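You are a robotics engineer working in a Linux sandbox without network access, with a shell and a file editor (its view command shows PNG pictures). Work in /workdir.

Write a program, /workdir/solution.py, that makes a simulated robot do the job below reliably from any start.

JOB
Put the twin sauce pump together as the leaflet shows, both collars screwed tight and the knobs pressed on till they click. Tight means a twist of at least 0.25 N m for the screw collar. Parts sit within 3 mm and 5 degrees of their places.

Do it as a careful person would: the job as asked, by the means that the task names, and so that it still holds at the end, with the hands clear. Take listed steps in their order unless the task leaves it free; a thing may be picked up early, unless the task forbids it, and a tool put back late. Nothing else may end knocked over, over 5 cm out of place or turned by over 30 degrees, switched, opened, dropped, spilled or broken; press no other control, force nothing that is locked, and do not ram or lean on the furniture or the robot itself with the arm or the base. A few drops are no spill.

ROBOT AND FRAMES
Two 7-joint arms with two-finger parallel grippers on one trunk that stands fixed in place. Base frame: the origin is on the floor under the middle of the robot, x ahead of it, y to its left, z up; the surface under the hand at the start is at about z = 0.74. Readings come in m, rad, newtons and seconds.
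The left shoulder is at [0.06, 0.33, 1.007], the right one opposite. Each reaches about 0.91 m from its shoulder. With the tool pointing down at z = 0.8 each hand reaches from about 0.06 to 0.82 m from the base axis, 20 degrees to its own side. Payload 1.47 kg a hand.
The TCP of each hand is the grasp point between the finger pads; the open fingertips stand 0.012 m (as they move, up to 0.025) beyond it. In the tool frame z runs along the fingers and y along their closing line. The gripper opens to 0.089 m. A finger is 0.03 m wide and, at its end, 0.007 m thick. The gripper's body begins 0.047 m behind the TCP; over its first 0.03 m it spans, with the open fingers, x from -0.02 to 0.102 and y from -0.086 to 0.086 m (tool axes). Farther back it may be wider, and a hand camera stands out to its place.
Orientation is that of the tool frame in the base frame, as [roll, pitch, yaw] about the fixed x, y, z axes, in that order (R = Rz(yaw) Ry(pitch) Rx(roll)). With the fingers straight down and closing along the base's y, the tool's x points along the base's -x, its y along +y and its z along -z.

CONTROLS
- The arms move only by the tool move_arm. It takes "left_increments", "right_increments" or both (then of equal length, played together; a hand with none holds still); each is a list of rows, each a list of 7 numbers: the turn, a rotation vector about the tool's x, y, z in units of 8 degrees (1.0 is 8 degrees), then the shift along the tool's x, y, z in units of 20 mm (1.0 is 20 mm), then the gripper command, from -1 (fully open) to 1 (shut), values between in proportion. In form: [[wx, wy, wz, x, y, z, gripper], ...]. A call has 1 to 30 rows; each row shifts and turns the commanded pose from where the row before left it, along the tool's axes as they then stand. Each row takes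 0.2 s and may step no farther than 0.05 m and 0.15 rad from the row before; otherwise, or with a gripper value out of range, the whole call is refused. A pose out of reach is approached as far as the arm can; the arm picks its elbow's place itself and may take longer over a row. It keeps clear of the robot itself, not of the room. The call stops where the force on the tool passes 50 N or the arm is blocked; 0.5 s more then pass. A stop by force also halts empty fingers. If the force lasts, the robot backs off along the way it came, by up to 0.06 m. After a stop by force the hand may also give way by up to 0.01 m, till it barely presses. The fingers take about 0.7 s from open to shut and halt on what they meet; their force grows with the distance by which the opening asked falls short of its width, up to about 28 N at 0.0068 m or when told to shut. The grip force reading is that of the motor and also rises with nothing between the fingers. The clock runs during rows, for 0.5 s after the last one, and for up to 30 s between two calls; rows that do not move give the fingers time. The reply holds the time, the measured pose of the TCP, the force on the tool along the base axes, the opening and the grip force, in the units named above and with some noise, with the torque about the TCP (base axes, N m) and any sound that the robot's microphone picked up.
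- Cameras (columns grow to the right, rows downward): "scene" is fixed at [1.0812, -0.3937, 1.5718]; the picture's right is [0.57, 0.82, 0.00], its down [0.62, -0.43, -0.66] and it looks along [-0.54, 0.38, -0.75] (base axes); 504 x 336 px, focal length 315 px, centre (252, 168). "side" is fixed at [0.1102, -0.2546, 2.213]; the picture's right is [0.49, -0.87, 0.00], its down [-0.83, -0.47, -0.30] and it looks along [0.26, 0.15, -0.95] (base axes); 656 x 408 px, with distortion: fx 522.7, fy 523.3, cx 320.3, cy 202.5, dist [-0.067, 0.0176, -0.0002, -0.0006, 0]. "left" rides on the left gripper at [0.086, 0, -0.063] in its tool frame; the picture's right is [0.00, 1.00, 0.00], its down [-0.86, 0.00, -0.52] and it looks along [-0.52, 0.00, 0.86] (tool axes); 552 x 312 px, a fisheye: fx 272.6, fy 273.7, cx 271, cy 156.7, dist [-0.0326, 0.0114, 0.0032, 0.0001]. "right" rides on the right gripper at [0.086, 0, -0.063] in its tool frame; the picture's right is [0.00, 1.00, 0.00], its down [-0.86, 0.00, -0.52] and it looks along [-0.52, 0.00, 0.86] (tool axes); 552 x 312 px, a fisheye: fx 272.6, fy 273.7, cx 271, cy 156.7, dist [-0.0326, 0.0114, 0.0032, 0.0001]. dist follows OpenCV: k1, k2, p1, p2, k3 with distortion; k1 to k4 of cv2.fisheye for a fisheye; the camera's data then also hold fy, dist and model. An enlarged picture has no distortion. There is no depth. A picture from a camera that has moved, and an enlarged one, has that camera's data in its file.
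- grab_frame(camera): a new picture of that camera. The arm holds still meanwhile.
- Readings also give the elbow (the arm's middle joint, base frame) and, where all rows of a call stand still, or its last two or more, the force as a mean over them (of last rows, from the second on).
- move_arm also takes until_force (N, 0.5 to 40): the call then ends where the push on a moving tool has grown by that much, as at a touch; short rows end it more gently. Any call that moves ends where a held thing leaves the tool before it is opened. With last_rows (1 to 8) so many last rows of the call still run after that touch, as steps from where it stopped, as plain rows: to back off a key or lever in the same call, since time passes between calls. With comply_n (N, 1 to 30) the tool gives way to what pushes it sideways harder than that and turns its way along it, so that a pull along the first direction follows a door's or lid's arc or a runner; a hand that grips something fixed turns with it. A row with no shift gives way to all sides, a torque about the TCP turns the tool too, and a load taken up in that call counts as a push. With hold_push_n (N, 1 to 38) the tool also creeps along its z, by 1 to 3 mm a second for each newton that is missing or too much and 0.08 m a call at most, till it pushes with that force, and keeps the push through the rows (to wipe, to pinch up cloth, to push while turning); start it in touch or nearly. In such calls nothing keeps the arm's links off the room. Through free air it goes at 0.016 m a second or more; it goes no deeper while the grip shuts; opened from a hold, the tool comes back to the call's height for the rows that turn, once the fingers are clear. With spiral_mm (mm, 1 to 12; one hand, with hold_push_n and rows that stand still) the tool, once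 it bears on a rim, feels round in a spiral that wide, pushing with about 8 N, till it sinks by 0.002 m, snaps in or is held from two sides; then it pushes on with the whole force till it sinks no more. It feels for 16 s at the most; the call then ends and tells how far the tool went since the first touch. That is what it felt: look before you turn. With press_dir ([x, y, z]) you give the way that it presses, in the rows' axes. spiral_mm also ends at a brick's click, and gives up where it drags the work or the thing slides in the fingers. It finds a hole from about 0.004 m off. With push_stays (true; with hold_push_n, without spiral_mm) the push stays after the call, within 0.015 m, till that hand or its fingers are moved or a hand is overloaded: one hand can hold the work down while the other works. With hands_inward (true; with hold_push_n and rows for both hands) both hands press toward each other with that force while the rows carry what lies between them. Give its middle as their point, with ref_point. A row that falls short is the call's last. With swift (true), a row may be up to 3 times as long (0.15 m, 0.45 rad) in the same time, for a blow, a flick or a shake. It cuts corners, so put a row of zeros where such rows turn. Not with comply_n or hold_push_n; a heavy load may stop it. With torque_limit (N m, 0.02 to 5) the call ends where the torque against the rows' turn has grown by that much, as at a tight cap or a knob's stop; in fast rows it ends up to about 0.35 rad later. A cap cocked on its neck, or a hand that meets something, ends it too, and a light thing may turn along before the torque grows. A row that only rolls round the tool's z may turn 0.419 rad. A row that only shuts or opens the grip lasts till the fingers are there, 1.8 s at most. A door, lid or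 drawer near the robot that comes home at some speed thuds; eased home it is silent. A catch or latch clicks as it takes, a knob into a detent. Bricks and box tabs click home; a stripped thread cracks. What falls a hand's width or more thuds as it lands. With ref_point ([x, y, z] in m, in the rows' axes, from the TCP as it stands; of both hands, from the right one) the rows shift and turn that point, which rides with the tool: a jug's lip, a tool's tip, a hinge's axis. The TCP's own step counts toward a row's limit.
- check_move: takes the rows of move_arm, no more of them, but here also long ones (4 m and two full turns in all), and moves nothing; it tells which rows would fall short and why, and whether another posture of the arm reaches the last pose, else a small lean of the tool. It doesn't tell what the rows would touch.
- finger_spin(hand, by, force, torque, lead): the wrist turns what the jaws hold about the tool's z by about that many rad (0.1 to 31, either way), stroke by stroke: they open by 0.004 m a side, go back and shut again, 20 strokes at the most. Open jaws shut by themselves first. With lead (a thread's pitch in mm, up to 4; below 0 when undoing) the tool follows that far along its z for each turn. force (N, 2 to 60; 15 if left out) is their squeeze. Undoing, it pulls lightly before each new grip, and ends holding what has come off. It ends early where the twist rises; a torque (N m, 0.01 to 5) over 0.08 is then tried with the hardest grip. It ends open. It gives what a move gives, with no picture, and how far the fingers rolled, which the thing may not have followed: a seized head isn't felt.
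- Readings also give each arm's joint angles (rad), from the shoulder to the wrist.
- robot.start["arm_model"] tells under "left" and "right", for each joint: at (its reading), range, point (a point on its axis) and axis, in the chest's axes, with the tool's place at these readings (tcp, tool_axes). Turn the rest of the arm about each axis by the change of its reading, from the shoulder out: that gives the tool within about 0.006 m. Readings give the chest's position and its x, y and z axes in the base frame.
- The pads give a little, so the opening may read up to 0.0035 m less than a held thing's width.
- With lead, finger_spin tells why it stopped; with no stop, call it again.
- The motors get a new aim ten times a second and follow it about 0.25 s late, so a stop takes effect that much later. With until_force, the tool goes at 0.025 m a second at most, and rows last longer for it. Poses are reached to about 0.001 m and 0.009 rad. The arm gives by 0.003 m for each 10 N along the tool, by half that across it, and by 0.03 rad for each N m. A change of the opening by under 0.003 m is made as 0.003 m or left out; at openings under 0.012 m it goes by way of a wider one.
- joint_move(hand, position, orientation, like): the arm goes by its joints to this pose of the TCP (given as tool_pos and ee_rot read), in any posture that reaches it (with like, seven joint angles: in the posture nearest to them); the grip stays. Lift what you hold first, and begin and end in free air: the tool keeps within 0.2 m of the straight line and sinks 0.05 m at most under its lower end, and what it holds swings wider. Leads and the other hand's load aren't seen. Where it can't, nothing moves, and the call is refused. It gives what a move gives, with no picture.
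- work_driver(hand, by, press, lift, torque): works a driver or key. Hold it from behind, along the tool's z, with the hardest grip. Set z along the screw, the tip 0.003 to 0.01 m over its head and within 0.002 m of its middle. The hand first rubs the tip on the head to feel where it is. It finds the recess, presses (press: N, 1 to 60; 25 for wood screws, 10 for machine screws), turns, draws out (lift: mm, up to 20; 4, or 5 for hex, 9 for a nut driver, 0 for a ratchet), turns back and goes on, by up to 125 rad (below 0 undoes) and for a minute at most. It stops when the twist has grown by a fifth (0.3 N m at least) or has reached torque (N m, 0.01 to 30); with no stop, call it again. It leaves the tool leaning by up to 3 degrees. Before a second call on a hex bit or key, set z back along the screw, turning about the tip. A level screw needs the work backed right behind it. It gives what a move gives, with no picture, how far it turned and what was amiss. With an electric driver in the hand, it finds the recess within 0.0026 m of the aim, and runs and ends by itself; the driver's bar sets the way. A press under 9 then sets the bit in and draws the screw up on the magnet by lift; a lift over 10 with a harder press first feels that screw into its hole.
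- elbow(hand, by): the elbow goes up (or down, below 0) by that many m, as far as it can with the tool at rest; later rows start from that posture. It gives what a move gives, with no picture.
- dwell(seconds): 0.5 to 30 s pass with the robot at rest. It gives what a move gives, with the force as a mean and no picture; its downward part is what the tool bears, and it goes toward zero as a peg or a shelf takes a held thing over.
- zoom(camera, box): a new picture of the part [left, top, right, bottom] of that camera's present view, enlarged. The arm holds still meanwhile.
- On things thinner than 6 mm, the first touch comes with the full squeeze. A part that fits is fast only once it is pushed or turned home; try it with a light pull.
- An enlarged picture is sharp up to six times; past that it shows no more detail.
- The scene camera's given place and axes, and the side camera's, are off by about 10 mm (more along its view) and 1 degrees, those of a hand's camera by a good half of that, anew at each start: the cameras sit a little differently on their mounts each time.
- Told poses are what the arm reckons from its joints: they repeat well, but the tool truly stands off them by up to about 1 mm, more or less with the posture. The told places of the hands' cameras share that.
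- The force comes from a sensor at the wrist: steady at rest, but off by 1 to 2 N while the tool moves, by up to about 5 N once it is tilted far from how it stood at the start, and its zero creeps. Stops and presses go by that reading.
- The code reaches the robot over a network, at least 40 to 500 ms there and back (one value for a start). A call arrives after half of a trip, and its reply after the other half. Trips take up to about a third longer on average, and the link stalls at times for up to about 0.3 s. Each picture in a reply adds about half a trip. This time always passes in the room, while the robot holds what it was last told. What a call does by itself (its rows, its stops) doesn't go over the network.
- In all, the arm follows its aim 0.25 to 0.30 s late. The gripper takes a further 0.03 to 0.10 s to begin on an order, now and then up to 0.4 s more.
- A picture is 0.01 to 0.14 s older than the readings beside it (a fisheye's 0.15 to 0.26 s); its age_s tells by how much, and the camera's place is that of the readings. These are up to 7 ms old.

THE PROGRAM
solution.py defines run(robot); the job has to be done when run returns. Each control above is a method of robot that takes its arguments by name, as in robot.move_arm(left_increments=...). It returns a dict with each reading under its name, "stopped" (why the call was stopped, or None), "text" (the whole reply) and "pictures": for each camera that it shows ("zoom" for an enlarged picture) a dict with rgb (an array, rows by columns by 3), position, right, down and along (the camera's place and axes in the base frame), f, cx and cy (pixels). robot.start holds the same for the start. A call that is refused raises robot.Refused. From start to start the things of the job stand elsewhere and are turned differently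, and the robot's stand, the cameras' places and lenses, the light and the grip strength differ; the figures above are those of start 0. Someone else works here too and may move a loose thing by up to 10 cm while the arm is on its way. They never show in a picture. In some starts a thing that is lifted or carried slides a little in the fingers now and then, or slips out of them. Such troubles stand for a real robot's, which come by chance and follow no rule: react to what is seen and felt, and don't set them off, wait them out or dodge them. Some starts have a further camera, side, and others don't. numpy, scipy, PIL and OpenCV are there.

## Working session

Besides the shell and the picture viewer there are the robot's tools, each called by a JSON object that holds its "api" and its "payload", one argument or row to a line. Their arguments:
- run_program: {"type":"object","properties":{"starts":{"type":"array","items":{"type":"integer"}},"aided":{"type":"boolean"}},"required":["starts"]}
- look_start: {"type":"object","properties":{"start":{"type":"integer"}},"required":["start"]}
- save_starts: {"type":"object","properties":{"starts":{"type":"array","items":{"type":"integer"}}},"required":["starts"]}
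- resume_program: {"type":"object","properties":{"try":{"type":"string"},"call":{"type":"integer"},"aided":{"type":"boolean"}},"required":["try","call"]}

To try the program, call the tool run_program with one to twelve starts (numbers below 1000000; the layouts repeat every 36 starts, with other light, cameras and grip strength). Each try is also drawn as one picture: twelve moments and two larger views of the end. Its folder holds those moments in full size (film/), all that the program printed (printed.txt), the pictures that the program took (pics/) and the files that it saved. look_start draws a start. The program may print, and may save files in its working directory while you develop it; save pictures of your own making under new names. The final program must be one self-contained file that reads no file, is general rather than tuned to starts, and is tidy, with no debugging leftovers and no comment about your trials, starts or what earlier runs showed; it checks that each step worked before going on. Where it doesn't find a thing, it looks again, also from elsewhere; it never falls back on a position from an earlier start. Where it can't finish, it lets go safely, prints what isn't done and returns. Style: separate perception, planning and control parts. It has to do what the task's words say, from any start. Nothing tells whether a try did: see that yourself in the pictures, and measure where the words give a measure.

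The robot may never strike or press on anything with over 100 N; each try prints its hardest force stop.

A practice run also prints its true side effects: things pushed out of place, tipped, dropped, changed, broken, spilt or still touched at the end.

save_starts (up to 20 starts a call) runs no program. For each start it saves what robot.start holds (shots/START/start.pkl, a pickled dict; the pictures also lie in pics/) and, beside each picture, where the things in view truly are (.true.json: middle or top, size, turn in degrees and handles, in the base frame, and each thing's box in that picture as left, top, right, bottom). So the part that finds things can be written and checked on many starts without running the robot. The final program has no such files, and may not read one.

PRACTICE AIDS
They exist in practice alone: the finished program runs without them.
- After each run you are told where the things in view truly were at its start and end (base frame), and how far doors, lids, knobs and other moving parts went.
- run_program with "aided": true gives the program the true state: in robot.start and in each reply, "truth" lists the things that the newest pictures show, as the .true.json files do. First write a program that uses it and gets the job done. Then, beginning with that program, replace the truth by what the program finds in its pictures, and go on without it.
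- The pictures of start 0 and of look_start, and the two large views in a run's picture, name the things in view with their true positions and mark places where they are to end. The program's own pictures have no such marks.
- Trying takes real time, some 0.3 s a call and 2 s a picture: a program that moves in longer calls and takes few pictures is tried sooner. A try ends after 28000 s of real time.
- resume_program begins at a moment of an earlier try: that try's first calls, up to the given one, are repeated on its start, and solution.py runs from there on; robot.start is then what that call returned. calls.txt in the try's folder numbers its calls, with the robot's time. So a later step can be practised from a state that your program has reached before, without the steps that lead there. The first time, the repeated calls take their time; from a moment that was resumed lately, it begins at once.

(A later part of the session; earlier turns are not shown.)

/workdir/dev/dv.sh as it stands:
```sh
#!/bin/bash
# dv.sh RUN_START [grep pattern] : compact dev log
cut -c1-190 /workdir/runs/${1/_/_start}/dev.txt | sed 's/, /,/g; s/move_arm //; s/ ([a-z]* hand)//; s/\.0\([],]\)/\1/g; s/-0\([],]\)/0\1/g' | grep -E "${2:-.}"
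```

{"api": "run_program", "payload": {
  "starts": [0,3,6,9,11,10,12,15,18,20],
  "aided": true
}}

```text
start 0: the program ran to its end; ended at 1256 s after 523 calls; force stops 0; side effects: none; picture: runs/025_start0/film.png
truly, at the start (base frame, m): pump stand middle [0.576, -0.006, 0.762], turned -88.0 degrees; drip tray middle [0.377, 0.013, 0.749], turned -82.0 degrees; red tub middle [0.592, -0.203, 0.787], turned -93.0 degrees; spout lid middle [0.652, 0.417, 0.756], turned -174.0 degrees; pump barrel middle [0.507, 0.419, 0.794], turned 127.0 degrees; valve ball middle [0.385, 0.211, 0.768], turned -90.0 degrees; spring middle [0.379, 0.467, 0.758], turned -167.0 degrees; plunger middle [0.335, 0.274, 0.777], turned 161.0 degrees; brown tub middle [0.558, 0.19, 0.787], turned -74.0 degrees; spout lid middle [0.638, -0.31, 0.756], turned 89.0 degrees; pump barrel middle [0.753, -0.405, 0.794], turned -5.0 degrees; valve ball middle [0.385, -0.166, 0.768], turned -90.0 degrees; spring middle [0.344, -0.126, 0.758], turned -46.0 degrees; plunger middle [0.503, -0.386, 0.777], turned 109.0 degrees; screw collar middle [0.539, 0.287, 0.748], turned -9.0 degrees; push knob middle [0.471, 0.308, 0.749], turned 17.0 degrees
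truly, at the end (base frame, m): pump stand middle [0.576, -0.006, 0.762], turned -88.0 degrees; drip tray middle [0.514, -0.008, 0.761], turned 92.0 degrees; red tub middle [0.617, 0.055, 0.799], turned -89.0 degrees; spout lid middle [0.585, 0.055, 0.857], turned -90.0 degrees; pump barrel middle [0.617, 0.054, 0.823], turned 51.0 degrees; valve ball middle [0.617, 0.054, 0.812], turned 89.0 degrees; spring middle [0.617, 0.053, 0.839], turned 97.0 degrees; plunger middle [0.617, 0.055, 0.894], turned 109.0 degrees; brown tub middle [0.621, -0.065, 0.799], turned 90.0 degrees; spout lid middle [0.588, -0.065, 0.857], turned -90.0 degrees; pump barrel middle [0.621, -0.065, 0.823], turned 83.0 degrees; valve ball middle [0.621, -0.065, 0.812], turned -78.0 degrees; spring middle [0.621, -0.064, 0.839], turned -127.0 degrees; plunger middle [0.62, -0.064, 0.894], turned 58.0 degrees; screw collar middle [0.617, 0.055, 0.871], turned -69.0 degrees; push knob middle [0.617, 0.055, 0.932], turned -44.0 degrees
The pump is put together.

start 3: the program ran to its end; ended at 1297 s after 632 calls; force stops 0; side effects: none; picture: runs/025_start3/film.png
truly, at the start (base frame, m): pump stand middle [0.579, -0.001, 0.762], turned -88.0 degrees; drip tray middle [0.378, 0.029, 0.749], turned -83.0 degrees; red tub middle [0.668, -0.233, 0.787], turned 8.0 degrees; spout lid middle [0.745, 0.359, 0.756], turned -104.0 degrees; pump barrel middle [0.327, 0.18, 0.794], turned 34.0 degrees; valve ball middle [0.388, 0.171, 0.768], turned -91.0 degrees; spring middle [0.373, 0.387, 0.758], turned 41.0 degrees; plunger middle [0.342, 0.252, 0.777], turned -55.0 degrees; brown tub middle [0.588, 0.233, 0.787], turned -172.0 degrees; spout lid middle [0.701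, -0.408, 0.756], turned -153.0 degrees; pump barrel middle [0.538, -0.405, 0.794], turned -102.0 degrees; valve ball middle [0.358, -0.208, 0.768], turned -82.0 degrees; spring middle [0.433, -0.253, 0.758], turned -166.0 degrees; plunger middle [0.478, -0.193, 0.777], turned -146.0 degrees; screw collar middle [0.483, 0.195, 0.748], turned -117.0 degrees; push knob middle [0.717, 0.256, 0.749], turned 132.0 degrees
truly, at the end (base frame, m): pump stand middle [0.579, -0.001, 0.762], turned -88.0 degrees; drip tray middle [0.516, -0.003, 0.761], turned 92.0 degrees; red tub middle [0.619, 0.06, 0.799], turned -89.0 degrees; spout lid middle [0.586, 0.061, 0.857], turned -90.0 degrees; pump barrel middle [0.619, 0.061, 0.823], turned -94.0 degrees; valve ball middle [0.626, -0.059, 0.812], turned 90.0 degrees; spring middle [0.618, 0.061, 0.839], turned 20.0 degrees; plunger middle [0.618, 0.062, 0.894], turned 147.0 degrees; brown tub middle [0.624, -0.06, 0.799], turned 2.0 degrees; spout lid middle [0.592, -0.06, 0.857], turned -90.0 degrees; pump barrel middle [0.625, -0.06, 0.823], turned -155.0 degrees; valve ball middle [0.619, 0.061, 0.812], turned 89.0 degrees; spring middle [0.626, -0.06, 0.839], turned 133.0 degrees; plunger middle [0.624, -0.06, 0.894], turned 135.0 degrees; screw collar middle [0.619, 0.061, 0.871], turned -167.0 degrees; push knob middle [0.619, 0.062, 0.932], turned 84.0 degrees
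Trouble: a free move was stopped: stopped in row 12 (right hand): the held thing left the tool; the commanded pose is now the measured one
Trouble: a free move was stopped: stopped in row 6 (right hand): the held thing left the tool; the commanded pose is now the measured one
Trouble: the lid is not where it was
The pump is put together.

start 6: the program ran to its end; ended at 403 s after 162 calls; force stops 0; side effects: none; picture: runs/025_start6/film.png
truly, at the start (base frame, m): pump stand middle [0.54, 0.005, 0.762], turned -90.0 degrees; drip tray middle [0.372, 0.026, 0.749], turned -95.0 degrees; red tub middle [0.645, -0.221, 0.787], turned -174.0 degrees; spout lid middle [0.794, 0.414, 0.756], turned 107.0 degrees; pump barrel middle [0.403, 0.393, 0.794], turned 141.0 degrees; valve ball middle [0.352, 0.253, 0.768], turned -96.0 degrees; spring middle [0.556, 0.329, 0.758], turned -35.0 degrees; plunger middle [0.399, 0.195, 0.777], turned 149.0 degrees; brown tub middle [0.633, 0.213, 0.787], turned -16.0 degrees; spout lid middle [0.705, -0.349, 0.756], turned -99.0 degrees; pump barrel middle [0.331, -0.206, 0.794], turned -98.0 degrees; valve ball middle [0.385, -0.165, 0.768], turned -90.0 degrees; spring middle [0.548, -0.153, 0.758], turned -101.0 degrees; plunger middle [0.496, -0.281, 0.777], turned 71.0 degrees; screw collar middle [0.529, 0.221, 0.748], turned -20.0 degrees; push knob middle [0.66, 0.373, 0.749], turned -169.0 degrees
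truly, at the end (base frame, m): pump stand middle [0.54, 0.005, 0.762], turned -90.0 degrees; drip tray middle [0.404, -0.031, 0.749], turned -94.0 degrees; red tub middle [0.645, -0.221, 0.787], turned -174.0 degrees; spout lid middle [0.794, 0.414, 0.756], turned 107.0 degrees; pump barrel middle [0.403, 0.393, 0.794], turned 141.0 degrees; valve ball middle [0.352, 0.253, 0.768], turned -96.0 degrees; spring middle [0.556, 0.329, 0.758], turned -35.0 degrees; plunger middle [0.399, 0.195, 0.777], turned 149.0 degrees; brown tub middle [0.633, 0.213, 0.787], turned -16.0 degrees; spout lid middle [0.705, -0.349, 0.756], turned -99.0 degrees; pump barrel middle [0.331, -0.206, 0.794], turned -98.0 degrees; valve ball middle [0.385, -0.165, 0.768], turned -90.0 degrees; spring middle [0.548, -0.153, 0.758], turned -101.0 degrees; plunger middle [0.496, -0.281, 0.777], turned 71.0 degrees; screw collar middle [0.529, 0.221, 0.748], turned -20.0 degrees; push knob middle [0.66, 0.373, 0.749], turned -169.0 degrees
Trouble: the fingers do not hold the drip tray
Trouble: there is no way to bring the drip tray to its place
Trouble: there is no way to bring the drip tray to its place
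Trouble: there is no way to bring the drip tray to its place
Giving up: there is no way to bring the drip tray to its place
Not done, still to be fitted: drip tray, red tub, brown tub, lid, lid, barrel, barrel, ball, ball, spring, spring, plunger, plunger, collar, collar, knob, knob

start 9: the program ran to its end; ended at 783 s after 312 calls; force stops 0; side effects: none; picture: runs/025_start9/film.png
truly, at the start (base frame, m): pump stand middle [0.656, 0.049, 0.762], turned -88.0 degrees; drip tray middle [0.493, 0.026, 0.749], turned -90.0 degrees; red tub middle [0.692, -0.19, 0.787], turned 88.0 degrees; spout lid middle [0.799, 0.467, 0.756], turned -159.0 degrees; pump barrel middle [0.459, 0.356, 0.794], turned 32.0 degrees; valve ball middle [0.501, 0.274, 0.768], turned -86.0 degrees; spring middle [0.427, 0.02, 0.758], turned 103.0 degrees; plunger middle [0.521, 0.215, 0.777], turned 103.0 degrees; brown tub middle [0.638, 0.471, 0.787], turned 61.0 degrees; spout lid middle [0.761, -0.382, 0.756], turned -24.0 degrees; pump barrel middle [0.587, -0.375, 0.794], turned 41.0 degrees; valve ball middle [0.468, -0.136, 0.768], turned -86.0 degrees; spring middle [0.616, -0.457, 0.758], turned -41.0 degrees; plunger middle [0.567, -0.141, 0.777], turned 167.0 degrees; screw collar middle [0.76, 0.244, 0.748], turned -5.0 degrees; push knob middle [0.58, 0.331, 0.749], turned -28.0 degrees
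truly, at the end (base frame, m): pump stand middle [0.656, 0.049, 0.762], turned -88.0 degrees; drip tray middle [0.593, 0.047, 0.761], turned 92.0 degrees; red tub middle [0.696, 0.11, 0.799], turned -178.0 degrees; spout lid middle [0.801, 0.465, 0.756], turned -159.0 degrees; pump barrel middle [0.459, 0.356, 0.794], turned 32.0 degrees; valve ball middle [0.501, 0.274, 0.768], turned -86.0 degrees; spring middle [0.427, 0.02, 0.758], turned 103.0 degrees; plunger middle [0.521, 0.215, 0.777], turned 103.0 degrees; brown tub middle [0.701, -0.009, 0.799], turned -87.0 degrees; spout lid middle [0.667, -0.011, 0.857], turned -87.0 degrees; pump barrel middle [0.587, -0.375, 0.794], turned 41.0 degrees; valve ball middle [0.468, -0.136, 0.768], turned -86.0 degrees; spring middle [0.616, -0.457, 0.758], turned -41.0 degrees; plunger middle [0.567, -0.141, 0.777], turned 167.0 degrees; screw collar middle [0.76, 0.244, 0.748], turned -5.0 degrees; push knob middle [0.58, 0.331, 0.749], turned -28.0 degrees
Trouble: the brown tub is not where it was
Trouble: there is no way to bring the lid to its place
Trouble: there is no way to bring the lid to its place
Trouble: a free move was stopped: stopped in row 5 (left hand): the held thing left the tool; the commanded pose is now the measured one
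Trouble: there is no way to bring the lid to its place
Giving up: there is no way to bring the lid to its place
Not done, still to be fitted: lid, barrel, barrel, ball, ball, spring, spring, plunger, plunger, collar, collar, knob, knob

start 11: the program ran to its end; ended at 938 s after 501 calls; force stops 0; side effects: none; picture: runs/025_start11/film.png
truly, at the start (base frame, m): pump stand middle [0.625, -0.094, 0.762], turned -90.0 degrees; drip tray middle [0.416, -0.12, 0.749], turned -86.0 degrees; red tub middle [0.698, -0.29, 0.787], turned 86.0 degrees; spout lid middle [0.75, 0.335, 0.756], turned -117.0 degrees; pump barrel middle [0.44, 0.166, 0.794], turned 18.0 degrees; valve ball middle [0.4, 0.123, 0.768], turned -91.0 degrees; spring middle [0.543, 0.08, 0.758], turned -76.0 degrees; plunger middle [0.545, 0.25, 0.777], turned -106.0 degrees; brown tub middle [0.678, 0.179, 0.787], turned -86.0 degrees; spout lid middle [0.688, -0.459, 0.756], turned -12.0 degrees; pump barrel middle [0.486, -0.279, 0.794], turned -121.0 degrees; valve ball middle [0.435, -0.265, 0.768], turned -90.0 degrees; spring middle [0.59, -0.401, 0.758], turned 145.0 degrees; plunger middle [0.488, -0.339, 0.777], turned 80.0 degrees; screw collar middle [0.451, 0.057, 0.748], turned -68.0 degrees; push knob middle [0.726, 0.066, 0.749], turned -95.0 degrees
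truly, at the end (base frame, m): pump stand middle [0.625, -0.094, 0.762], turned -90.0 degrees; drip tray middle [0.561, -0.094, 0.761], turned 91.0 degrees; red tub middle [0.667, -0.034, 0.799], turned 89.0 degrees; spout lid middle [0.634, -0.033, 0.857], turned -92.0 degrees; pump barrel middle [0.666, -0.034, 0.823], turned -105.0 degrees; valve ball middle [0.667, -0.152, 0.812], turned 90.0 degrees; spring middle [0.668, -0.153, 0.839], turned -152.0 degrees; plunger middle [0.666, -0.034, 0.894], turned -77.0 degrees; brown tub middle [0.668, -0.154, 0.799], turned 179.0 degrees; spout lid middle [0.635, -0.153, 0.857], turned -90.0 degrees; pump barrel middle [0.667, -0.152, 0.823], turned 179.0 degrees; valve ball middle [0.666, -0.034, 0.812], turned 49.0 degrees; spring middle [0.666, -0.034, 0.839], turned 70.0 degrees; plunger middle [0.666, -0.152, 0.894], turned 19.0 degrees; screw collar middle [0.667, -0.034, 0.871], turned -169.0 degrees; push knob middle [0.666, -0.034, 0.932], turned -24.0 degrees
The pump is put together.

start 10: the program ran to its end; ended at 2371 s after 1150 calls; force stops 0; side effects: none; picture: runs/025_start10/film.png
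truly, at the start (base frame, m): pump stand middle [0.629, -0.081, 0.762], turned -87.0 degrees; drip tray middle [0.457, -0.126, 0.749], turned 101.0 degrees; red tub middle [0.657, -0.276, 0.787], turned -179.0 degrees; spout lid middle [0.787, 0.299, 0.756], turned -34.0 degrees; pump barrel middle [0.566, 0.331, 0.794], turned -94.0 degrees; valve ball middle [0.411, 0.026, 0.768], turned -94.0 degrees; spring middle [0.474, 0.268, 0.758], turned 28.0 degrees; plunger middle [0.556, 0.228, 0.777], turned 128.0 degrees; brown tub middle [0.71, 0.125, 0.787], turned 141.0 degrees; spout lid middle [0.636, -0.379, 0.756], turned -90.0 degrees; pump barrel middle [0.444, -0.499, 0.794], turned -63.0 degrees; valve ball middle [0.429, -0.268, 0.768], turned -88.0 degrees; spring middle [0.499, -0.262, 0.758], turned -104.0 degrees; plunger middle [0.398, -0.387, 0.777], turned 138.0 degrees; screw collar middle [0.6, 0.162, 0.748], turned 173.0 degrees; push knob middle [0.491, 0.149, 0.749], turned -102.0 degrees
truly, at the end (base frame, m): pump stand middle [0.629, -0.081, 0.762], turned -87.0 degrees; drip tray middle [0.564, -0.085, 0.761], turned -87.0 degrees; red tub middle [0.668, -0.018, 0.799], turned -176.0 degrees; spout lid middle [0.636, -0.021, 0.857], turned -85.0 degrees; pump barrel middle [0.668, -0.019, 0.823], turned 147.0 degrees; valve ball middle [0.669, -0.019, 0.812], turned -97.0 degrees; spring middle [0.668, -0.019, 0.839], turned -145.0 degrees; plunger middle [0.559, 0.234, 0.749], turned 168.0 degrees; brown tub middle [0.676, -0.139, 0.799], turned -177.0 degrees; spout lid middle [0.565, -0.182, 0.785], turned 175.0 degrees; pump barrel middle [0.517, 0.198, 0.756], turned 175.0 degrees; valve ball middle [0.517, 0.202, 0.752],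 turned 117.0 degrees; spring middle [0.52, 0.231, 0.756], turned 177.0 degrees; plunger middle [0.669, -0.019, 0.894], turned 63.0 degrees; screw collar middle [0.6, 0.162, 0.748], turned 173.0 degrees; push knob middle [0.488, 0.15, 0.749], turned -103.0 degrees
Trouble: the spring does not go home
Trouble: the plunger does not go home
Trouble: the plunger does not go home
Trouble: the plunger does not go home
Trouble: the plunger does not go home
Trouble: the plunger does not go home
Trouble: a free move was stopped: stopped in row 3 (left hand): the force on the tool changed by as much as was asked; the commanded pose now lies on the row's line, as far along as the tool got
Trouble: a free move was stopped: stopped in row 3 (left hand): the force on the tool changed by as much as was asked; the commanded pose now lies on the row's line, as far along as the tool got
Trouble: a free move was stopped: stopped in row 3 (left hand): the force on the tool changed by as much as was asked; the commanded pose now lies on the row's line, as far along as the tool got
Trouble: a free move was stopped: stopped in row 3 (left hand): the force on the tool changed by as much as was asked; the commanded pose now lies on the row's line, as far along as the tool got
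Giving up: a free move was stopped: stopped in row 3 (left hand): the force on the tool changed by as much as was asked; the commanded pose now lies on the row's line, as far along as the tool got
Not done, still to be fitted: plunger, collar, collar, knob, knob

start 12: the program ran to its end; ended at 990 s after 421 calls; force stops 0; side effects: none; picture: runs/025_start12/film.png
truly, at the start (base frame, m): pump stand middle [0.646, -0.063, 0.762], turned 89.0 degrees; drip tray middle [0.483, -0.021, 0.749], turned -88.0 degrees; red tub middle [0.681, -0.324, 0.787], turned 4.0 degrees; spout lid middle [0.606, 0.358, 0.756], turned 141.0 degrees; pump barrel middle [0.576, 0.207, 0.794], turned -90.0 degrees; valve ball middle [0.411, 0.109, 0.768], turned -89.0 degrees; spring middle [0.559, 0.124, 0.758], turned 4.0 degrees; plunger middle [0.479, 0.295, 0.777], turned 33.0 degrees; brown tub middle [0.67, 0.138, 0.787], turned -90.0 degrees; spout lid middle [0.61, -0.509, 0.756], turned 45.0 degrees; pump barrel middle [0.469, -0.494, 0.794], turned 56.0 degrees; valve ball middle [0.429, -0.227, 0.768], turned -95.0 degrees; spring middle [0.839, -0.374, 0.758], turned -147.0 degrees; plunger middle [0.581, -0.273, 0.777], turned -47.0 degrees; screw collar middle [0.497, 0.195, 0.748], turned 38.0 degrees; push knob middle [0.748, 0.226, 0.749], turned -155.0 degrees
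truly, at the end (base frame, m): pump stand middle [0.646, -0.063, 0.762], turned 89.0 degrees; drip tray middle [0.71, -0.064, 0.761], turned 89.0 degrees; red tub middle [0.603, -0.122, 0.799], turned -93.0 degrees; spout lid middle [0.638, -0.003, 0.857], turned 89.0 degrees; pump barrel middle [0.605, -0.003, 0.823], turned 55.0 degrees; valve ball middle [0.605, -0.003, 0.812], turned -91.0 degrees; spring middle [0.602, -0.122, 0.839], turned 73.0 degrees; plunger middle [0.605, -0.004, 0.894], turned 141.0 degrees; brown tub middle [0.604, -0.002, 0.799], turned -91.0 degrees; spout lid middle [0.635, -0.124, 0.857], turned 87.0 degrees; pump barrel middle [0.602, -0.122, 0.823], turned -162.0 degrees; valve ball middle [0.602, -0.122, 0.812], turned 89.0 degrees; spring middle [0.605, -0.003, 0.839], turned -73.0 degrees; plunger middle [0.602, -0.121, 0.894], turned 60.0 degrees; screw collar middle [0.497, 0.195, 0.748], turned 38.0 degrees; push knob middle [0.748, 0.226, 0.749], turned -155.0 degrees
Trouble: there is no free route for the arm
Trouble: there is no free route for the arm
Trouble: there is no free route for the arm
Trouble: there is no free route for the arm
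Trouble: there is no free route for the arm
Trouble: there is no free route for the arm
Trouble: there is no free route for the arm
Trouble: there is no free route for the arm
Trouble: there is no free route for the arm
Giving up: there is no free route for the arm
Not done, still to be fitted: collar, knob, knob

start 15: the program ran to its end; ended at 1267 s after 685 calls; force stops 0; side effects: none; picture: runs/025_start15/film.png
truly, at the start (base frame, m): pump stand middle [0.661, -0.078, 0.762], turned -96.0 degrees; drip tray middle [0.479, -0.088, 0.749], turned -98.0 degrees; red tub middle [0.851, -0.406, 0.787], turned 44.0 degrees; spout lid middle [0.753, 0.271, 0.756], turned -86.0 degrees; pump barrel middle [0.596, 0.259, 0.794], turned 48.0 degrees; valve ball middle [0.467, 0.098, 0.768], turned -87.0 degrees; spring middle [0.667, 0.356, 0.758], turned 72.0 degrees; plunger middle [0.534, 0.151, 0.777], turned -54.0 degrees; brown tub middle [0.685, 0.15, 0.787], turned 13.0 degrees; spout lid middle [0.681, -0.524, 0.756], turned -88.0 degrees; pump barrel middle [0.522, -0.495, 0.794], turned 173.0 degrees; valve ball middle [0.496, -0.258, 0.768], turned -85.0 degrees; spring middle [0.664, -0.42, 0.758], turned 2.0 degrees; plunger middle [0.868, -0.312, 0.777], turned 98.0 degrees; screw collar middle [0.59, 0.113, 0.748], turned -90.0 degrees; push knob middle [0.486, 0.351, 0.749], turned 96.0 degrees
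truly, at the end (base frame, m): pump stand middle [0.661, -0.078, 0.762], turned -96.0 degrees; drip tray middle [0.598, -0.07, 0.761], turned 84.0 degrees; red tub middle [0.71, -0.023, 0.799], turned 82.0 degrees; spout lid middle [0.678, -0.018, 0.857], turned -99.0 degrees; pump barrel middle [0.71, -0.024, 0.823], turned -81.0 degrees; valve ball middle [0.71, -0.024, 0.812], turned 68.0 degrees; spring middle [0.711, -0.024, 0.839], turned -46.0 degrees; plunger middle [0.696, -0.142, 0.894], turned -102.0 degrees; brown tub middle [0.696, -0.142, 0.799], turned -8.0 degrees; spout lid middle [0.664, -0.138, 0.857], turned -98.0 degrees; pump barrel middle [0.696, -0.143, 0.823], turned 80.0 degrees; valve ball middle [0.696, -0.143, 0.812], turned -91.0 degrees; spring middle [0.696, -0.142, 0.839], turned -73.0 degrees; plunger middle [0.71, -0.023, 0.894], turned 146.0 degrees; screw collar middle [0.697, -0.143, 0.871], turned -148.0 degrees; push knob middle [0.71, -0.023, 0.932], turned -91.0 degrees
Trouble: the brown tub is not where it was
Trouble: the barrel does not go home
The pump is put together.

start 18: the program ran to its end; ended at 1315 s after 549 calls; force stops 0; side effects: none; picture: runs/025_start18/film.png
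truly, at the start (base frame, m): pump stand middle [0.6, -0.073, 0.762], turned -85.0 degrees; drip tray middle [0.402, -0.075, 0.749], turned -88.0 degrees; red tub middle [0.672, -0.307, 0.787], turned -93.0 degrees; spout lid middle [0.666, 0.289, 0.756], turned -106.0 degrees; pump barrel middle [0.508, 0.331, 0.794], turned 49.0 degrees; valve ball middle [0.397, 0.12, 0.768], turned -91.0 degrees; spring middle [0.336, 0.063, 0.758], turned 65.0 degrees; plunger middle [0.77, 0.13, 0.777], turned -83.0 degrees; brown tub middle [0.614, 0.144, 0.787], turned -83.0 degrees; spout lid middle [0.757, -0.501, 0.756], turned 77.0 degrees; pump barrel middle [0.459, -0.342, 0.794], turned -11.0 degrees; valve ball middle [0.368, -0.311, 0.768], turned -90.0 degrees; spring middle [0.584, -0.538, 0.758], turned -43.0 degrees; plunger middle [0.419, -0.284, 0.777], turned 78.0 degrees; screw collar middle [0.499, 0.204, 0.748], turned -168.0 degrees; push knob middle [0.466, 0.13, 0.749], turned 68.0 degrees
truly, at the end (base frame, m): pump stand middle [0.6, -0.073, 0.762], turned -85.0 degrees; drip tray middle [0.537, -0.079, 0.761], turned 95.0 degrees; red tub middle [0.637, -0.009, 0.799], turned 4.0 degrees; spout lid middle [0.605, -0.012, 0.857], turned -86.0 degrees; pump barrel middle [0.637, -0.009, 0.823], turned -120.0 degrees; valve ball middle [0.649, -0.128, 0.812], turned 110.0 degrees; spring middle [0.649, -0.128, 0.839], turned 159.0 degrees; plunger middle [0.637, -0.009, 0.894], turned -69.0 degrees; brown tub middle [0.649, -0.129, 0.799], turned 5.0 degrees; spout lid middle [0.615, -0.131, 0.857], turned -85.0 degrees; pump barrel middle [0.648, -0.128, 0.823], turned -68.0 degrees; valve ball middle [0.637, -0.008, 0.812], turned 101.0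 degrees; spring middle [0.637, -0.008, 0.839], turned -71.0 degrees; plunger middle [0.648, -0.129, 0.894], turned 15.0 degrees; screw collar middle [0.637, -0.009, 0.871], turned 137.0 degrees; push knob middle [0.648, -0.129, 0.932], turned -16.0 degrees
Trouble: a free move was stopped: stopped in row 3 (right hand): the force on the tool changed by as much as was asked; the commanded pose now lies on the row's line, as far along as the tool got
The pump is put together.

start 20: the program ran to its end; ended at 1286 s after 617 calls; force stops 0; side effects: none; picture: runs/025_start20/film.png
truly, at the start (base frame, m): pump stand middle [0.583, -0.025, 0.762], turned -88.0 degrees; drip tray middle [0.424, -0.095, 0.749], turned -95.0 degrees; red tub middle [0.622, -0.344, 0.787], turned -95.0 degrees; spout lid middle [0.724, 0.365, 0.756], turned 96.0 degrees; pump barrel middle [0.441, 0.38, 0.794], turned -58.0 degrees; valve ball middle [0.385, 0.092, 0.768], turned -89.0 degrees; spring middle [0.587, 0.36, 0.758], turned -158.0 degrees; plunger middle [0.322, 0.039, 0.777], turned -14.0 degrees; brown tub middle [0.607, 0.207, 0.787], turned 2.0 degrees; spout lid middle [0.541, -0.527, 0.756], turned -124.0 degrees; pump barrel middle [0.568, -0.231, 0.794], turned 8.0 degrees; valve ball middle [0.384, -0.298, 0.768], turned -90.0 degrees; spring middle [0.332, -0.261, 0.758], turned -11.0 degrees; plunger middle [0.635, -0.251, 0.777], turned 30.0 degrees; screw collar middle [0.487, 0.201, 0.748], turned 14.0 degrees; push knob middle [0.447, 0.293, 0.749], turned -27.0 degrees
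truly, at the end (base frame, m): pump stand middle [0.583, -0.025, 0.762], turned -88.0 degrees; drip tray middle [0.52, -0.026, 0.761], turned 92.0 degrees; red tub middle [0.624, 0.036, 0.799], turned -89.0 degrees; spout lid middle [0.592, 0.037, 0.857], turned -90.0 degrees; pump barrel middle [0.625, 0.037, 0.823], turned -68.0 degrees; valve ball middle [0.626, 0.037, 0.812], turned 90.0 degrees; spring middle [0.626, 0.037, 0.839], turned 142.0 degrees; plunger middle [0.625, 0.038, 0.894], turned -165.0 degrees; brown tub middle [0.628, -0.084, 0.799], turned -178.0 degrees; spout lid middle [0.596, -0.084, 0.857], turned -90.0 degrees; pump barrel middle [0.629, -0.083, 0.823], turned -55.0 degrees; valve ball middle [0.629, -0.083, 0.812], turned -91.0 degrees; spring middle [0.629, -0.084, 0.839], turned -89.0 degrees; plunger middle [0.628, -0.084, 0.894], turned -40.0 degrees; screw collar middle [0.625, 0.037, 0.871], turned -36.0 degrees; push knob middle [0.625, 0.038, 0.932], turned -105.0 degrees
Trouble: the spring does not go home
The pump is put together.
```

```bash
cd /workdir/dev; ./dv.sh 025_6 | grep -v "update\|calibrate" | tail -22; echo; ./dv.sh 025_9 | grep -v "update\|calibrate" | tail -32; grep -h END ../runs/025*/dev.txt
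```

```text
[76] PLAN drip tray right w54 lean 0 cost 0.0/0.7 open 72/63 lift 0.14/0.14 clock 133.8
[79] confirm stand True d[0.4,0.9,0] r[0,0,0.2] sup 0.93
[82]   TRUTH new drip tray [377,9,749] -95.0 [200,54,18]
[83]   TRUTH new drip tray [384,-15,749] -95.0 [200,54,18]
[83] confirm drip tray True d[0.7,-0.3,-0.4] r[0,0,-0.2] sup 1.00
[84]   TRUTH new drip tray [388,-32,749] -95.0 [200,54,18]
[87]   TRUTH new drip tray [404,-31,749] -94.0 [200,54,18]
[88] PRINT Trouble: the fingers do not hold the drip tray
[113] recognise drip tray True 4 [404.2,-30.5,8.7] t0 foot-0 from t0 sup 0.88 ev 422 err 1
[113] PLAN none drip tray
[113] PRINT Trouble: there is no way to bring the drip tray to its place
[137] recognise drip tray True 4 [404.2,-30.7,8.7] t0 foot-0 from t0 sup 0.84 ev 365 err 0
[137] PLAN none drip tray
[137] PRINT Trouble: there is no way to bring the drip tray to its place
[161] recognise drip tray True 4 [404.4,-30.5,8.7] t0 foot-0 from t0 sup 0.85 ev 404 err 1
[161] PLAN none drip tray
[161] PRINT Trouble: there is no way to bring the drip tray to its place
[161] PRINT Giving up: there is no way to bring the drip tray to its place
[162] PRINT Not done,still to be fitted: drip tray,red tub,brown tub,lid,lid,barrel,barrel,ball,ball,spring,spring,plunger,plunger,collar,collar,knob,knob
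[162] END wall 807 cpu 244 clock 403.1

[149] PRINT Trouble: the brown tub is not where it was
[178] recognise brown tub True 4 [699.6,398,47.5] t0 foot0 from t0 sup 0.56 ev 99 err 1
[178] PLAN brown tub left w3 lean 20 cost 0.0/0.0 open 21/21 lift 0.14/0.14 clock 394.7
[181] confirm stand True d[-0.2,0.5,0] r[0,0,0] sup 0.86
[185] confirm brown tub True d[0.2,-0.2,0.3] r[0,0,0.2] sup 0.92
[193] held brown tub d[-0.3,0.7,0.1] r[-0.2,0,-0.2] sup 0.92
[196]    left STOP row 20: touch [] ([660.5,-8.4,848.6],[0,-0.5,1.8],[0.11,-0.02,0.01],2.9)
[196] insert True d[0.1,-0.2,0.5] r[-0.1,-0.2,0.2] F [0,-0.5,1.8] sway [0,0]
[199] seated brown tub 1 d[-0.3,0.1,0] r[0.3,0.3,0.4] sup 0.56
[199] PLAN lid right w42 lean 20 cost 0.0/0.0 open 60/60 lift 0.14/0.05 clock 460.3
[203] confirm brown tub True d[-1,-1.1,0] r[0,0,-0.4] sup 0.42
[207] confirm lid True d[-0.2,-0.4,0.6] r[0,0,0.4] sup 0.75
[215] held lid d[-0.2,-0.3,-0.1] r[0.2,-0.6,-0.2] sup 0.73
[218] insert True d[0.1,0.5,0.1] r[0.2,0.2,0.2] F [0,1.3,2] sway [0,0]
[221] seated lid 1 d[-0.3,0.4,-0.1] r[0.2,0.6,0.3] sup 0.58
[221] PLAN none lid
[221] PRINT Trouble: there is no way to bring the lid to its place
[247] recognise lid True 4 [810.7,437.1,6.7] t0 foot0 from t0 sup 0.77 ev 151 err 13
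[247] PLAN none lid
[247] PRINT Trouble: there is no way to bring the lid to its place
[272] recognise lid True 4 [810.6,437,6.7] t0 foot0 from t0 sup 0.77 ev 150 err 13
[272] PLAN lid left w42 lean 20 cost 1.7/0.0 open 60/60 lift 0.14/0.05 clock 646.5
[275] confirm red tub True d[-0.2,-1.3,0] r[0,0,-0.1] sup 0.61
[279] confirm lid True d[-0.2,0,0.7] r[0,0,0.3] sup 0.76
[283]    left STOP row 5: the held thing left the tool [] ([809.8,436.7,833.3],[0.4,-0.7,2.4],[0.13,0.12,0.01],0.0)
[283] PRINT Trouble: a free move was stopped: stopped in row 5: the held thing left the tool; the commanded pose is now the measured one
[311] recognise lid True 4 [812.8,435.1,6.7] t0 foot0 from t0 sup 0.78 ev 165 err 13
[311] PLAN none lid
[311] PRINT Trouble: there is no way to bring the lid to its place
[311] PRINT Giving up: there is no way to bring the lid to its place
[312] PRINT Not done,still to be fitted: lid,barrel,barrel,ball,ball,spring,spring,plunger,plunger,collar,collar,knob,knob
[312] END wall 1028 cpu 213 clock 782.9
[523] END wall 1455 cpu 117 clock 1256.1
[1150] END wall 2689 cpu 367 clock 2370.8
[501] END wall 1237 cpu 114 clock 938.4
[421] END wall 1214 cpu 128 clock 989.5
[685] END wall 1617 cpu 169 clock 1267.4
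[549] END wall 1539 cpu 138 clock 1315.0
[617] END wall 1571 cpu 144 clock 1285.5
[632] END wall 1689 cpu 268 clock 1297.0
[162] END wall 807 cpu 244 clock 403.1
[312] END wall 1028 cpu 213 clock 782.9
```

```bash
cd /workdir/dev; ./dv.sh 025_12 | grep -v "update\|calibrate" | tail -34 | head -14; ./dv.sh 025_12 | tail -8; echo; ./dv.sh 025_10 | grep -v "update\|calibrate" | sed -n '/PLAN spring/,$p' | cut -c1-150 | head -64
```

```text
[389]    right STOP row 7: touch [] ([604.2,-120.4,900.3],[-0.2,-0.2,-0.2],[0.03,0.03,0.02],48.9)
[391]    right STOP row 9: touch [] ([602.6,-122.2,896],[-0.1,0,-0.2],[0.06,0,0.03],48.9)
[391] insert True d[0.2,-1.8,1.5] r[0.1,-0.1,0.3] F [-0.1,0,-0.2] sway [-0.1,1]
[392] PRINT stroke 2.62 False 0.01 [ 0.3  0.4 -2.2] [ 601.2 -121.1  894.5] 0.0484
[396] PRINT stroke 2.62 False 0.001 [ 1.3 -0.3 -1. ] [ 601.1 -121.9  893.8] 0.0484
[400] PRINT stroke 2.62 False 0.032 [ 2.1 -0.1 -1.1] [ 602.1 -122.2  892.8] 0.0491
[404] PRINT stroke 2.62 False 0.052 [ 2.8 -0.5  2.4] [ 601.7 -122.2  893.8] 0.0496
[409] PRINT stroke 2.62 False 0.042 [2.9 0.4 1.7] [ 601.7 -122.3  893.5] 0.0496
[413]    right STOP row 24: the torque grew by the amount asked [] ([602.7,-122.8,893.5],[-0.2,-1,-0.7],[0.09,-0.04,0.01],49.1)
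[413] PRINT stroke 0.25 True -0.011 [-0.2 -1.  -0.7] [ 602.7 -122.8  893.5] 0.0491
[417]    right STOP row 7: the torque grew by the amount asked [] ([602.9,-122,894],[0,-1.4,-0.5],[0.08,0.02,0.01],48.9)
[417] PRINT stroke 0.2 True -0.011 [ 0.  -1.4 -0.5] [ 602.9 -122.   894. ] 0.0489
[420] seated collar 1 d[0,-2,1.2] r[-0.9,0.3,0] sup 0.80
[420] PLAN collar right w50 lean 0 cost 0.0/0.0 open 68/68 lift 0.05/0.11 clock 972.0
[420] PRINT Trouble: there is no free route for the arm
[420] PLAN collar right w50 lean 0 cost 0.0/0.0 open 68/68 lift 0.05/0.11 clock 972.0
[420] PRINT Trouble: there is no free route for the arm
[420] PLAN collar right w50 lean 0 cost 0.0/0.0 open 68/68 lift 0.05/0.11 clock 972.0
[420] PRINT Trouble: there is no free route for the arm
[420] PRINT Giving up: there is no free route for the arm
[421] PRINT Not done,still to be fitted: collar,knob,knob
[421] END wall 1214 cpu 128 clock 989.5

[266] PLAN spring right w21 lean 0 cost 0.0/0.0 open 39/39 lift 0.11/0.07 clock 577.7
[269] confirm barrel True d[-0.2,-0.1,0] r[0,0,0] sup 0.94
[273] confirm spring True d[1.1,0.4,0.1] r[0,0,0] sup 0.93
[280] held spring d[1.1,0.3,-3] r[0.3,-12.5,0] sup 0.90
[283]    right STOP row 11: touch [] ([676.2,-147.7,909],[0.2,0.1,0.1],[-0.01,0,0],21.7)
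[285]    right STOP row 4: touch [] ([676.5,-149.2,909],[0.1,0.1,0],[0.05,0,0],21.7)
[287]    right STOP row 4: touch [] ([675.6,-148.9,907.9],[0.3,0,-0.6],[-0.01,0.01,0],21.7)
[289]    right STOP row 4: touch [] ([676.1,-147.9,907.5],[-0.1,0,-0.6],[-0.01,-0.04,0],21.7)
[291]    right STOP row 4: touch [] ([676.1,-149,906.8],[-0.1,-0.1,-0.1],[0,0,0],21.7)
[293]    right STOP row 4: touch [] ([677.7,-148.6,905],[0,-0.1,-0.5],[0.02,0.01,0],21.3)
[295]    right STOP row 3: touch [] ([675,-148.5,904.9],[0.4,0.3,0.5],[-0.02,-0.02,-0.01],21.3)
[297]    right STOP row 3: touch [] ([675,-147.1,904.9],[0.2,-0.3,-0.8],[0,0,0],21.3)
[299]    right STOP row 3: touch [] ([675.9,-150.3,904.9],[0.1,1.5,0.2],[0.02,-0.03,-0.01],21.3)
[299] insert False d[-0.2,-1.8,4] r[0.1,0.2,0] F [0.1,1.5,0.2] sway [0,0]
[301] held spring d[0.3,0,-0.7] r[0.2,-0.3,0] sup 0.77
[304]    right STOP row 11: touch [] ([676.2,-148.6,905.1],[0.1,-0.2,0.4],[0,0,0],21.3)
[306]    right STOP row 4: touch [] ([676.3,-148.8,904.8],[0.3,0.5,0.1],[0.02,-0.02,0],21.3)
[308]    right STOP row 3: touch [] ([675.7,-148.4,904.7],[0,-0.3,0.1],[0.01,-0.01,0],21.3)
[310]    right STOP row 3: touch [] ([675.7,-148.3,904.7],[0.3,-0.2,0.1],[0,0.03,0.01],21.3)
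[312]    right STOP row 3: touch [] ([675.8,-149.1,904.8],[0,0.1,0.4],[0.02,-0.05,-0.01],21.3)
[314]    right STOP row 3: touch [] ([677.3,-149.2,905.3],[0,0.1,-0.4],[0.01,-0.03,-0.01],21.3)
[316]    right STOP row 4: touch [] ([674.5,-149.2,905.1],[1.7,1.6,0.3],[0.02,-0.02,0.01],21.3)
[318]    right STOP row 4: touch [] ([675.2,-148.4,904.6],[0.4,0,0.2],[-0.01,0.01,0],21.3)
[320]    right STOP row 3: touch [] ([676.1,-150,905.5],[-0.2,1.3,-0.7],[0.05,0.04,0.01],21.3)
[320] insert False d[0.2,-1.2,5.4] r[0,0,0.1] F [-0.2,1.3,-0.7] sway [0,0]
[322] held spring d[-0.7,-0.2,0.4] r[0.3,-0.7,0] sup 0.70
[325]    right STOP row 7: touch [] ([675.8,-149.1,917.5],[0.4,-0.4,-0.4],[0.01,0.02,0.01],21.3)
[327]    right STOP row 7: touch [] ([676.3,-148.7,917.4],[0.1,-0.4,-0.4],[0.04,-0.01,0],21.3)
[329]    right STOP row 7: touch [] ([675.4,-148.2,917.3],[0.2,-0.3,-0.6],[0.03,0.01,-0.01],21.3)
[331]    right STOP row 6: touch [] ([675.9,-146.9,919.2],[0.4,-0.2,-0.5],[0,0.05,0],21.3)
[333]    right STOP row 11: touch [] ([675.4,-148.7,904.9],[0.4,-0.2,-0.2],[-0.01,0.03,0],21.3)
[335]    right STOP row 3: touch [] ([677.2,-148,904.8],[0.2,-0.1,-0.3],[0.01,0.01,0],21.3)
[337]    right STOP row 3: touch [] ([674.8,-148.6,905.8],[0.1,-0.1,-0.5],[-0.01,0.01,0],21.3)
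[339]    right STOP row 4: touch [] ([675.1,-146.6,905.2],[0.3,-0.6,0.1],[-0.05,-0.01,0],21.3)
[341]    right STOP row 3: touch [] ([676.1,-148.4,905],[0.1,0.1,0.3],[0.02,0.01,0],21.3)
[341] insert False d[0.1,0.2,4.5] r[0,0.1,0] F [0.1,0.1,0.3] sway [0,0]
[342] PRINT Trouble: the spring does not go home
[345] held spring d[0.2,-0.1,-0.3] r[-0.1,0,0] sup 0.77
[347]    right STOP row 30: touch [] ([509.4,-265.1,785.8],[0.3,-0.2,0],[-0.02,0.04,-0.01],21.3)
[374] recognise spring True 4 [497.7,-260.9,18.5] t0 foot0 from t0 sup 0.75 ev 299 err 1
[374] PLAN spring right w21 lean 0 cost 0.0/0.0 open 39/39 lift 0.11/0.07 clock 768.2
[377] confirm barrel True d[0.3,-1.7,0] r[0,0,0] sup 0.91
[381] confirm spring True d[-1.7,-1.6,-2.1] r[0,0,0] sup 0.82
[388] held spring d[-0.1,0.5,-0.8] r[0,-0.7,0] sup 0.80
[391]    right STOP row 9: touch [] ([676,-139.9,919.7],[0.5,-0.2,0.4],[0.02,0.02,-0.01],20.9)
[393]    right STOP row 7: touch [] ([676.3,-141.4,916.4],[0.2,-0.3,-0.8],[0.03,0.01,-0.01],20.9)
[395] insert True d[-0.9,0.9,1.6] r[0,-0.5,0] F [0.2,-0.3,-0.4] sway [0,0]
[400] inbarrel spring True
[400] PLAN spring left w21 lean 10 cost 0.1/0.1 open 39/39 lift 0.11/0.07 clock 831.7
[404] confirm barrel True d[-0.5,-0.8,0] r[0,0,0] sup 0.92
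[408] confirm spring True d[1.6,1,0.6] r[0,0,0] sup 0.84
[415] held spring d[-1.4,-0.2,1.2] r[-0.3,-1.8,0] sup 0.67
[418]    left STOP row 9: touch [] ([667.2,-19.6,923],[-0.6,0.3,-0.3],[0.04,-0.08,0.01],21.3)
[420]    left STOP row 7: touch [] ([666.4,-20.5,922.5],[-0.2,0.5,-0.7],[0.04,-0.04,0.02],20.9)
[422]    left STOP row 5: touch [] ([668,-19.6,922.7],[-0.3,0.2,-0.2],[0,-0.01,0.01],20.9)
[424] insert True d[-0.3,-1,0.4] r[-0.1,-0.1,0] F [-0.4,0.1,-0.2] sway [0,0]
[429] inbarrel spring True
[429] PLAN plunger right w12 lean 10 cost 0.0/0.0 open 30/30 lift 0.11/0.07 clock 886.2
[433] confirm barrel True d[0.4,-0.8,0] r[0,0,0] sup 0.90
[437] confirm plunger True d[0.6,-0.2,0.3] r[0,0,0] sup 0.75
[444] held plunger d[0.3,0,-0.1] r[0.2,0,0] sup 0.80
[447] insert True d[0.4,0.4,0.3] r[0.1,0.3,0] F [0.2,-0.5,-0.2] sway [0,0]
[450] seated plunger 1 d[0.6,0.4,0.5] r[0.1,0,0] sup 0.78
[450] PLAN plunger right w12 lean 20 cost 0.0/0.0 open 30/30 lift 0.11/0.07 clock 927.4
```

```bash
cd /workdir/dev; ./dv.sh 025_10 | grep -v "update\|calibrate" | sed -n '/^.450. PLAN/,$p' | cut -c1-150 | awk '/STOP/{c++; if(c>3) next} !/STOP/{c=0} {print}' | grep -v "^.[6-8][0-9][0-9].*\(STOP\|held\|confirm\)" | head -90
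```

```text
[450] PLAN plunger right w12 lean 20 cost 0.0/0.0 open 30/30 lift 0.11/0.07 clock 927.4
[453] confirm barrel True d[-0.9,1.9,0] r[0,0,0] sup 0.97
[458] confirm plunger True d[0.5,0,1] r[0,0,0] sup 0.90
[466] held plunger d[1.4,-0.1,-1.8] r[0.3,-0.4,0.1] sup 0.71
[471]    right STOP row 3: touch [] ([676.2,-142.1,935.3],[0.5,-0.2,0.2],[0.06,0.06,0.01],12.2)
[473]    right STOP row 3: touch [] ([674.1,-140.5,935.4],[0.4,-0.3,0.3],[0.04,0.05,0.01],12.2)
[475]    right STOP row 3: touch [] ([676.4,-141.5,935.3],[0.5,-0.4,0.2],[0.06,0.05,0.01],12.2)
[485] insert False d[0.3,-2,2.8] r[0.1,-0.3,-0.2] F [0.4,-0.3,0] sway [0,0]
[487] held plunger d[0.2,-0.3,-1.4] r[0.1,-0.4,0] sup 0.77
[490]    right STOP row 12: touch [] ([676.1,-142.1,935.4],[0.3,-0.6,0.6],[0.05,0.01,0],12.2)
[492]    right STOP row 3: touch [] ([676.5,-142.6,935.4],[0.3,-0.5,0.2],[0.05,0.01,0],12.2)
[494]    right STOP row 3: touch [] ([674.2,-141.3,935.5],[0.4,-0.5,0],[0.06,0,0],12.2)
[506] insert False d[0.8,-2.1,4.2] r[-0.2,-0.4,0.1] F [0.1,-0.3,0] sway [0,0]
[508] held plunger d[-0.1,0.6,0.5] r[-0.2,-0.7,-0.1] sup 0.70
[511]    right STOP row 12: touch [] ([675.4,-142.6,935.5],[0.1,-0.7,0.3],[0.08,0.01,0],12.2)
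[513]    right STOP row 3: touch [] ([676.6,-143.8,935.2],[0.3,-0.6,0.1],[0.07,0.01,0],12.2)
[515]    right STOP row 3: touch [] ([675.1,-142.1,935.3],[0.3,-0.7,0.2],[0.05,0.04,0.01],12.2)
[527] insert False d[0.8,-0.9,3.8] r[-0.3,-0.1,0] F [0.5,-0.8,-0.1] sway [0,0]
[528] PRINT Trouble: the plunger does not go home
[532] held plunger d[-1.2,-0.1,-0.5] r[-0.1,-0.6,0] sup 0.60
[535]    right STOP row 4: touch [] ([554.6,224.3,818.3],[0.3,-0.7,0.8],[0.08,0.05,0.03],12.2)
[565] recognise plunger True 4 [555.3,227.1,39] t0 foot0 from t0 sup 0.73 ev 83 err 1
[565] PLAN plunger right w12 lean 20 cost 0.0/0.0 open 30/30 lift 0.11/0.07 clock 1131.7
[569] confirm barrel True d[0.6,-2.4,0] r[0,0,0] sup 0.94
[574] confirm plunger True d[0.5,-0.1,0.9] r[0,0,0] sup 0.89
[582] held plunger d[1.1,0.1,-2.3] r[0.2,-0.4,0.1] sup 0.78
[585]    right STOP row 12: touch [] ([675.8,-143.3,934.9],[0.3,-0.5,0.4],[0.03,0.03,0.01],12.2)
[587]    right STOP row 3: touch [] ([675.8,-143.7,934.9],[0.2,-0.5,0.4],[0.04,-0.01,0],12.2)
[589]    right STOP row 3: touch [] ([675.5,-142.5,934.7],[0.2,-0.5,0.4],[0.06,0.02,0],12.2)
[601] insert False d[0.1,-1,2.7] r[0.1,-0.2,-0.1] F [0,0.5,0.2] sway [0,0]
[622] insert False d[0.6,-0.4,3.8] r[0,0,0.1] F [-0.2,0.3,0.1] sway [0,0]
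[643] insert False d[0.7,-0.3,3.6] r[-0.1,0.1,0.2] F [-0.1,0.5,0.2] sway [0,0]
[644] PRINT Trouble: the plunger does not go home
[680] recognise plunger True 4 [555.1,226.2,39] t0 foot0 from t0 sup 0.78 ev 84 err 1
[680] PLAN plunger right w12 lean 20 cost 0.0/0.0 open 30/30 lift 0.11/0.07 clock 1352.8
[716] insert False d[-0.1,-1.1,2.9] r[0.5,0.1,0] F [0.4,1.3,0.5] sway [0,0]
[737] insert False d[0.3,0,3.4] r[0.2,0,0.1] F [0.6,0.8,0.2] sway [0,0]
[758] insert False d[0.4,0,3.9] r[0.1,-0.2,0.1] F [0.2,1,0.5] sway [0,0]
[759] PRINT Trouble: the plunger does not go home
[796] recognise plunger True 4 [555.2,225.1,39] t0 foot0 from t0 sup 0.70 ev 78 err 1
[796] PLAN plunger right w12 lean 20 cost 0.0/0.0 open 30/30 lift 0.11/0.07 clock 1574.5
[832] insert False d[-0.3,-0.9,3.2] r[0.3,0.3,-0.3] F [0.6,0.3,0.6] sway [0,0]
[853] insert False d[0.6,-0.5,4.4] r[-0.1,-0.3,0.1] F [0.5,0.6,0.5] sway [0,0]
[874] insert False d[0.6,-0.5,4.2] r[-0.4,0,-0.1] F [0.5,0.6,0.7] sway [0,0]
[875] PRINT Trouble: the plunger does not go home
[912] recognise plunger True 4 [556,225,39] t0 foot0 from t0 sup 0.71 ev 75 err 1
[912] PLAN plunger right w12 lean 20 cost 0.0/0.0 open 30/30 lift 0.11/0.07 clock 1797.2
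[916] confirm barrel True d[0.7,-1.4,0] r[0,0,0] sup 0.97
[921] confirm plunger True d[0.3,-0.1,0.8] r[0,0,0] sup 0.88
[929] held plunger d[0.8,-0.2,-1.8] r[0.1,-1.2,0.1] sup 0.67
[932]    right STOP row 12: touch [] ([675.6,-144.8,935.5],[0.5,-0.9,0.6],[0.09,0.06,0.04],11.8)
[934]    right STOP row 3: touch [] ([675.5,-145.9,935.3],[0.3,-0.3,0.1],[0.08,0.05,0.03],11.8)
[936]    right STOP row 3: touch [] ([674.7,-144.9,935.5],[0.5,-0.6,0.4],[0.06,0.06,0.04],11.8)
[948] insert False d[-0.4,-1.1,2.8] r[-0.1,-0.3,-0.1] F [0.8,0.5,0.4] sway [0,0]
[950] held plunger d[-0.5,0.5,-0.9] r[-0.3,-0.9,-0.1] sup 0.67
[953]    right STOP row 12: touch [] ([675.4,-145.7,935.4],[0.6,-0.6,0.4],[0.07,0.08,0.05],11.8)
[955]    right STOP row 3: touch [] ([675.9,-144.9,935.4],[0.5,-0.7,0.5],[0.07,0.07,0.05],11.8)
[957]    right STOP row 3: touch [] ([674.4,-144.1,935.5],[0.5,-0.8,0.5],[0.07,0.11,0.05],11.8)
[969] insert False d[0.9,-1.1,3.4] r[-0.2,-0.4,-0.1] F [0.7,-0.5,0.4] sway [0,0]
[971] held plunger d[0.5,0.4,-0.3] r[0,0.2,0] sup 0.66
[974]    right STOP row 12: touch [] ([675.3,-145.8,935.6],[0.3,-0.7,0.6],[0.07,0.03,0.03],11.8)
[976]    right STOP row 3: touch [] ([675.9,-146,935.4],[0.6,-0.5,0.7],[0.04,0.07,0.04],11.8)
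[978]    right STOP row 3: touch [] ([675.2,-145.3,935.4],[0.6,-0.8,0.3],[0.08,0.06,0.05],11.8)
[990] insert False d[0.4,-0.6,3.9] r[0.4,-0.2,-0.1] F [0.7,0.3,0.1] sway [0,0]
[991] PRINT Trouble: the plunger does not go home
[992]   TRUTH new spout lid [565,-182,785] 175.0 [88,154,33]
[994]   TRUTH new pump barrel [549,170,794] -110.0 [38,36,108]
[994]   TRUTH new valve ball [549,166,788] 32.0 [16,16,16]
[994]   TRUTH new spring [549,180,808] -68.0 [22,21,36]
[995]   TRUTH new pump barrel [538,197,756] -178.0 [38,36,108]
[995]   TRUTH new valve ball [539,203,752] 77.0 [16,16,16]
[995]   TRUTH new spring [539,231,757] -174.0 [22,21,36]
[995] held NONE
[995] held plunger d[0,0,0] r[0,0,0] sup 0.06
[996]   TRUTH new pump barrel [522,197,756] 172.0 [38,36,108]
[996]   TRUTH new valve ball [522,201,752] 109.0 [16,16,16]
[998]   TRUTH new plunger [559,234,749] 168.0 [22,22,75]
[1013] glimpses plunger [559.3,234.6,9.3] t93 foot-0 sup 0.55; [424.4,128.4,56.6] t11 foot17 sup 0.34; truth [[559,234,9],[669,-19,154]]
[1025] recognise plunger True 4 [559,234.5,9.1] t94 foot0 from t93 sup 0.70 ev 54 err 4
[1025] PLAN plunger left w22 lean 4 cost 0.0/0.0 open 40/31 lift 0.11/0.00 right w12 lean 46 cost 0.0/0.1 open 20/30 lift 0.00/0.07 clock 2030.3
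[1029] confirm barrel False d[0,0,0] r[0,0,0] sup 0.17
[1034] confirm plunger True d[0,0.6,-0.6] r[0,0,0.1] sup 0.75
[1036]   TRUTH new spring [522,230,756] 176.0 [22,21,36]
[1036]    left STOP row 3: touch [] ([550.9,207.4,795.1],[-0.6,-0.1,-0.9],[0,-0.08,0.01],38.8)
[1038] PRINT Trouble: a free move was stopped: stopped in row 3: the force on the tool changed by as much as was asked; the commanded pose now lies on
[1050] glimpses plunger [559.1,234.3,8.5] t95 foot-0 sup 0.60; truth [[559,234,9],[669,-19,154]]
[1062] recognise plunger True 4 [559,234.5,9.1] t94 foot0 from t95 sup 0.73 ev 63 err 4
[1062] PLAN plunger left w22 lean 4 cost 0.0/0.0 open 40/31 lift 0.11/0.00 right w12 lean 46 cost 0.0/0.1 open 20/30 lift 0.00/0.07 clock 2126.1
[1066] confirm barrel False d[0,0,0] r[0,0,0] sup 0.12
[1071] confirm plunger True d[0.2,0.6,-0.5] r[0,0,0.2] sup 0.75
```

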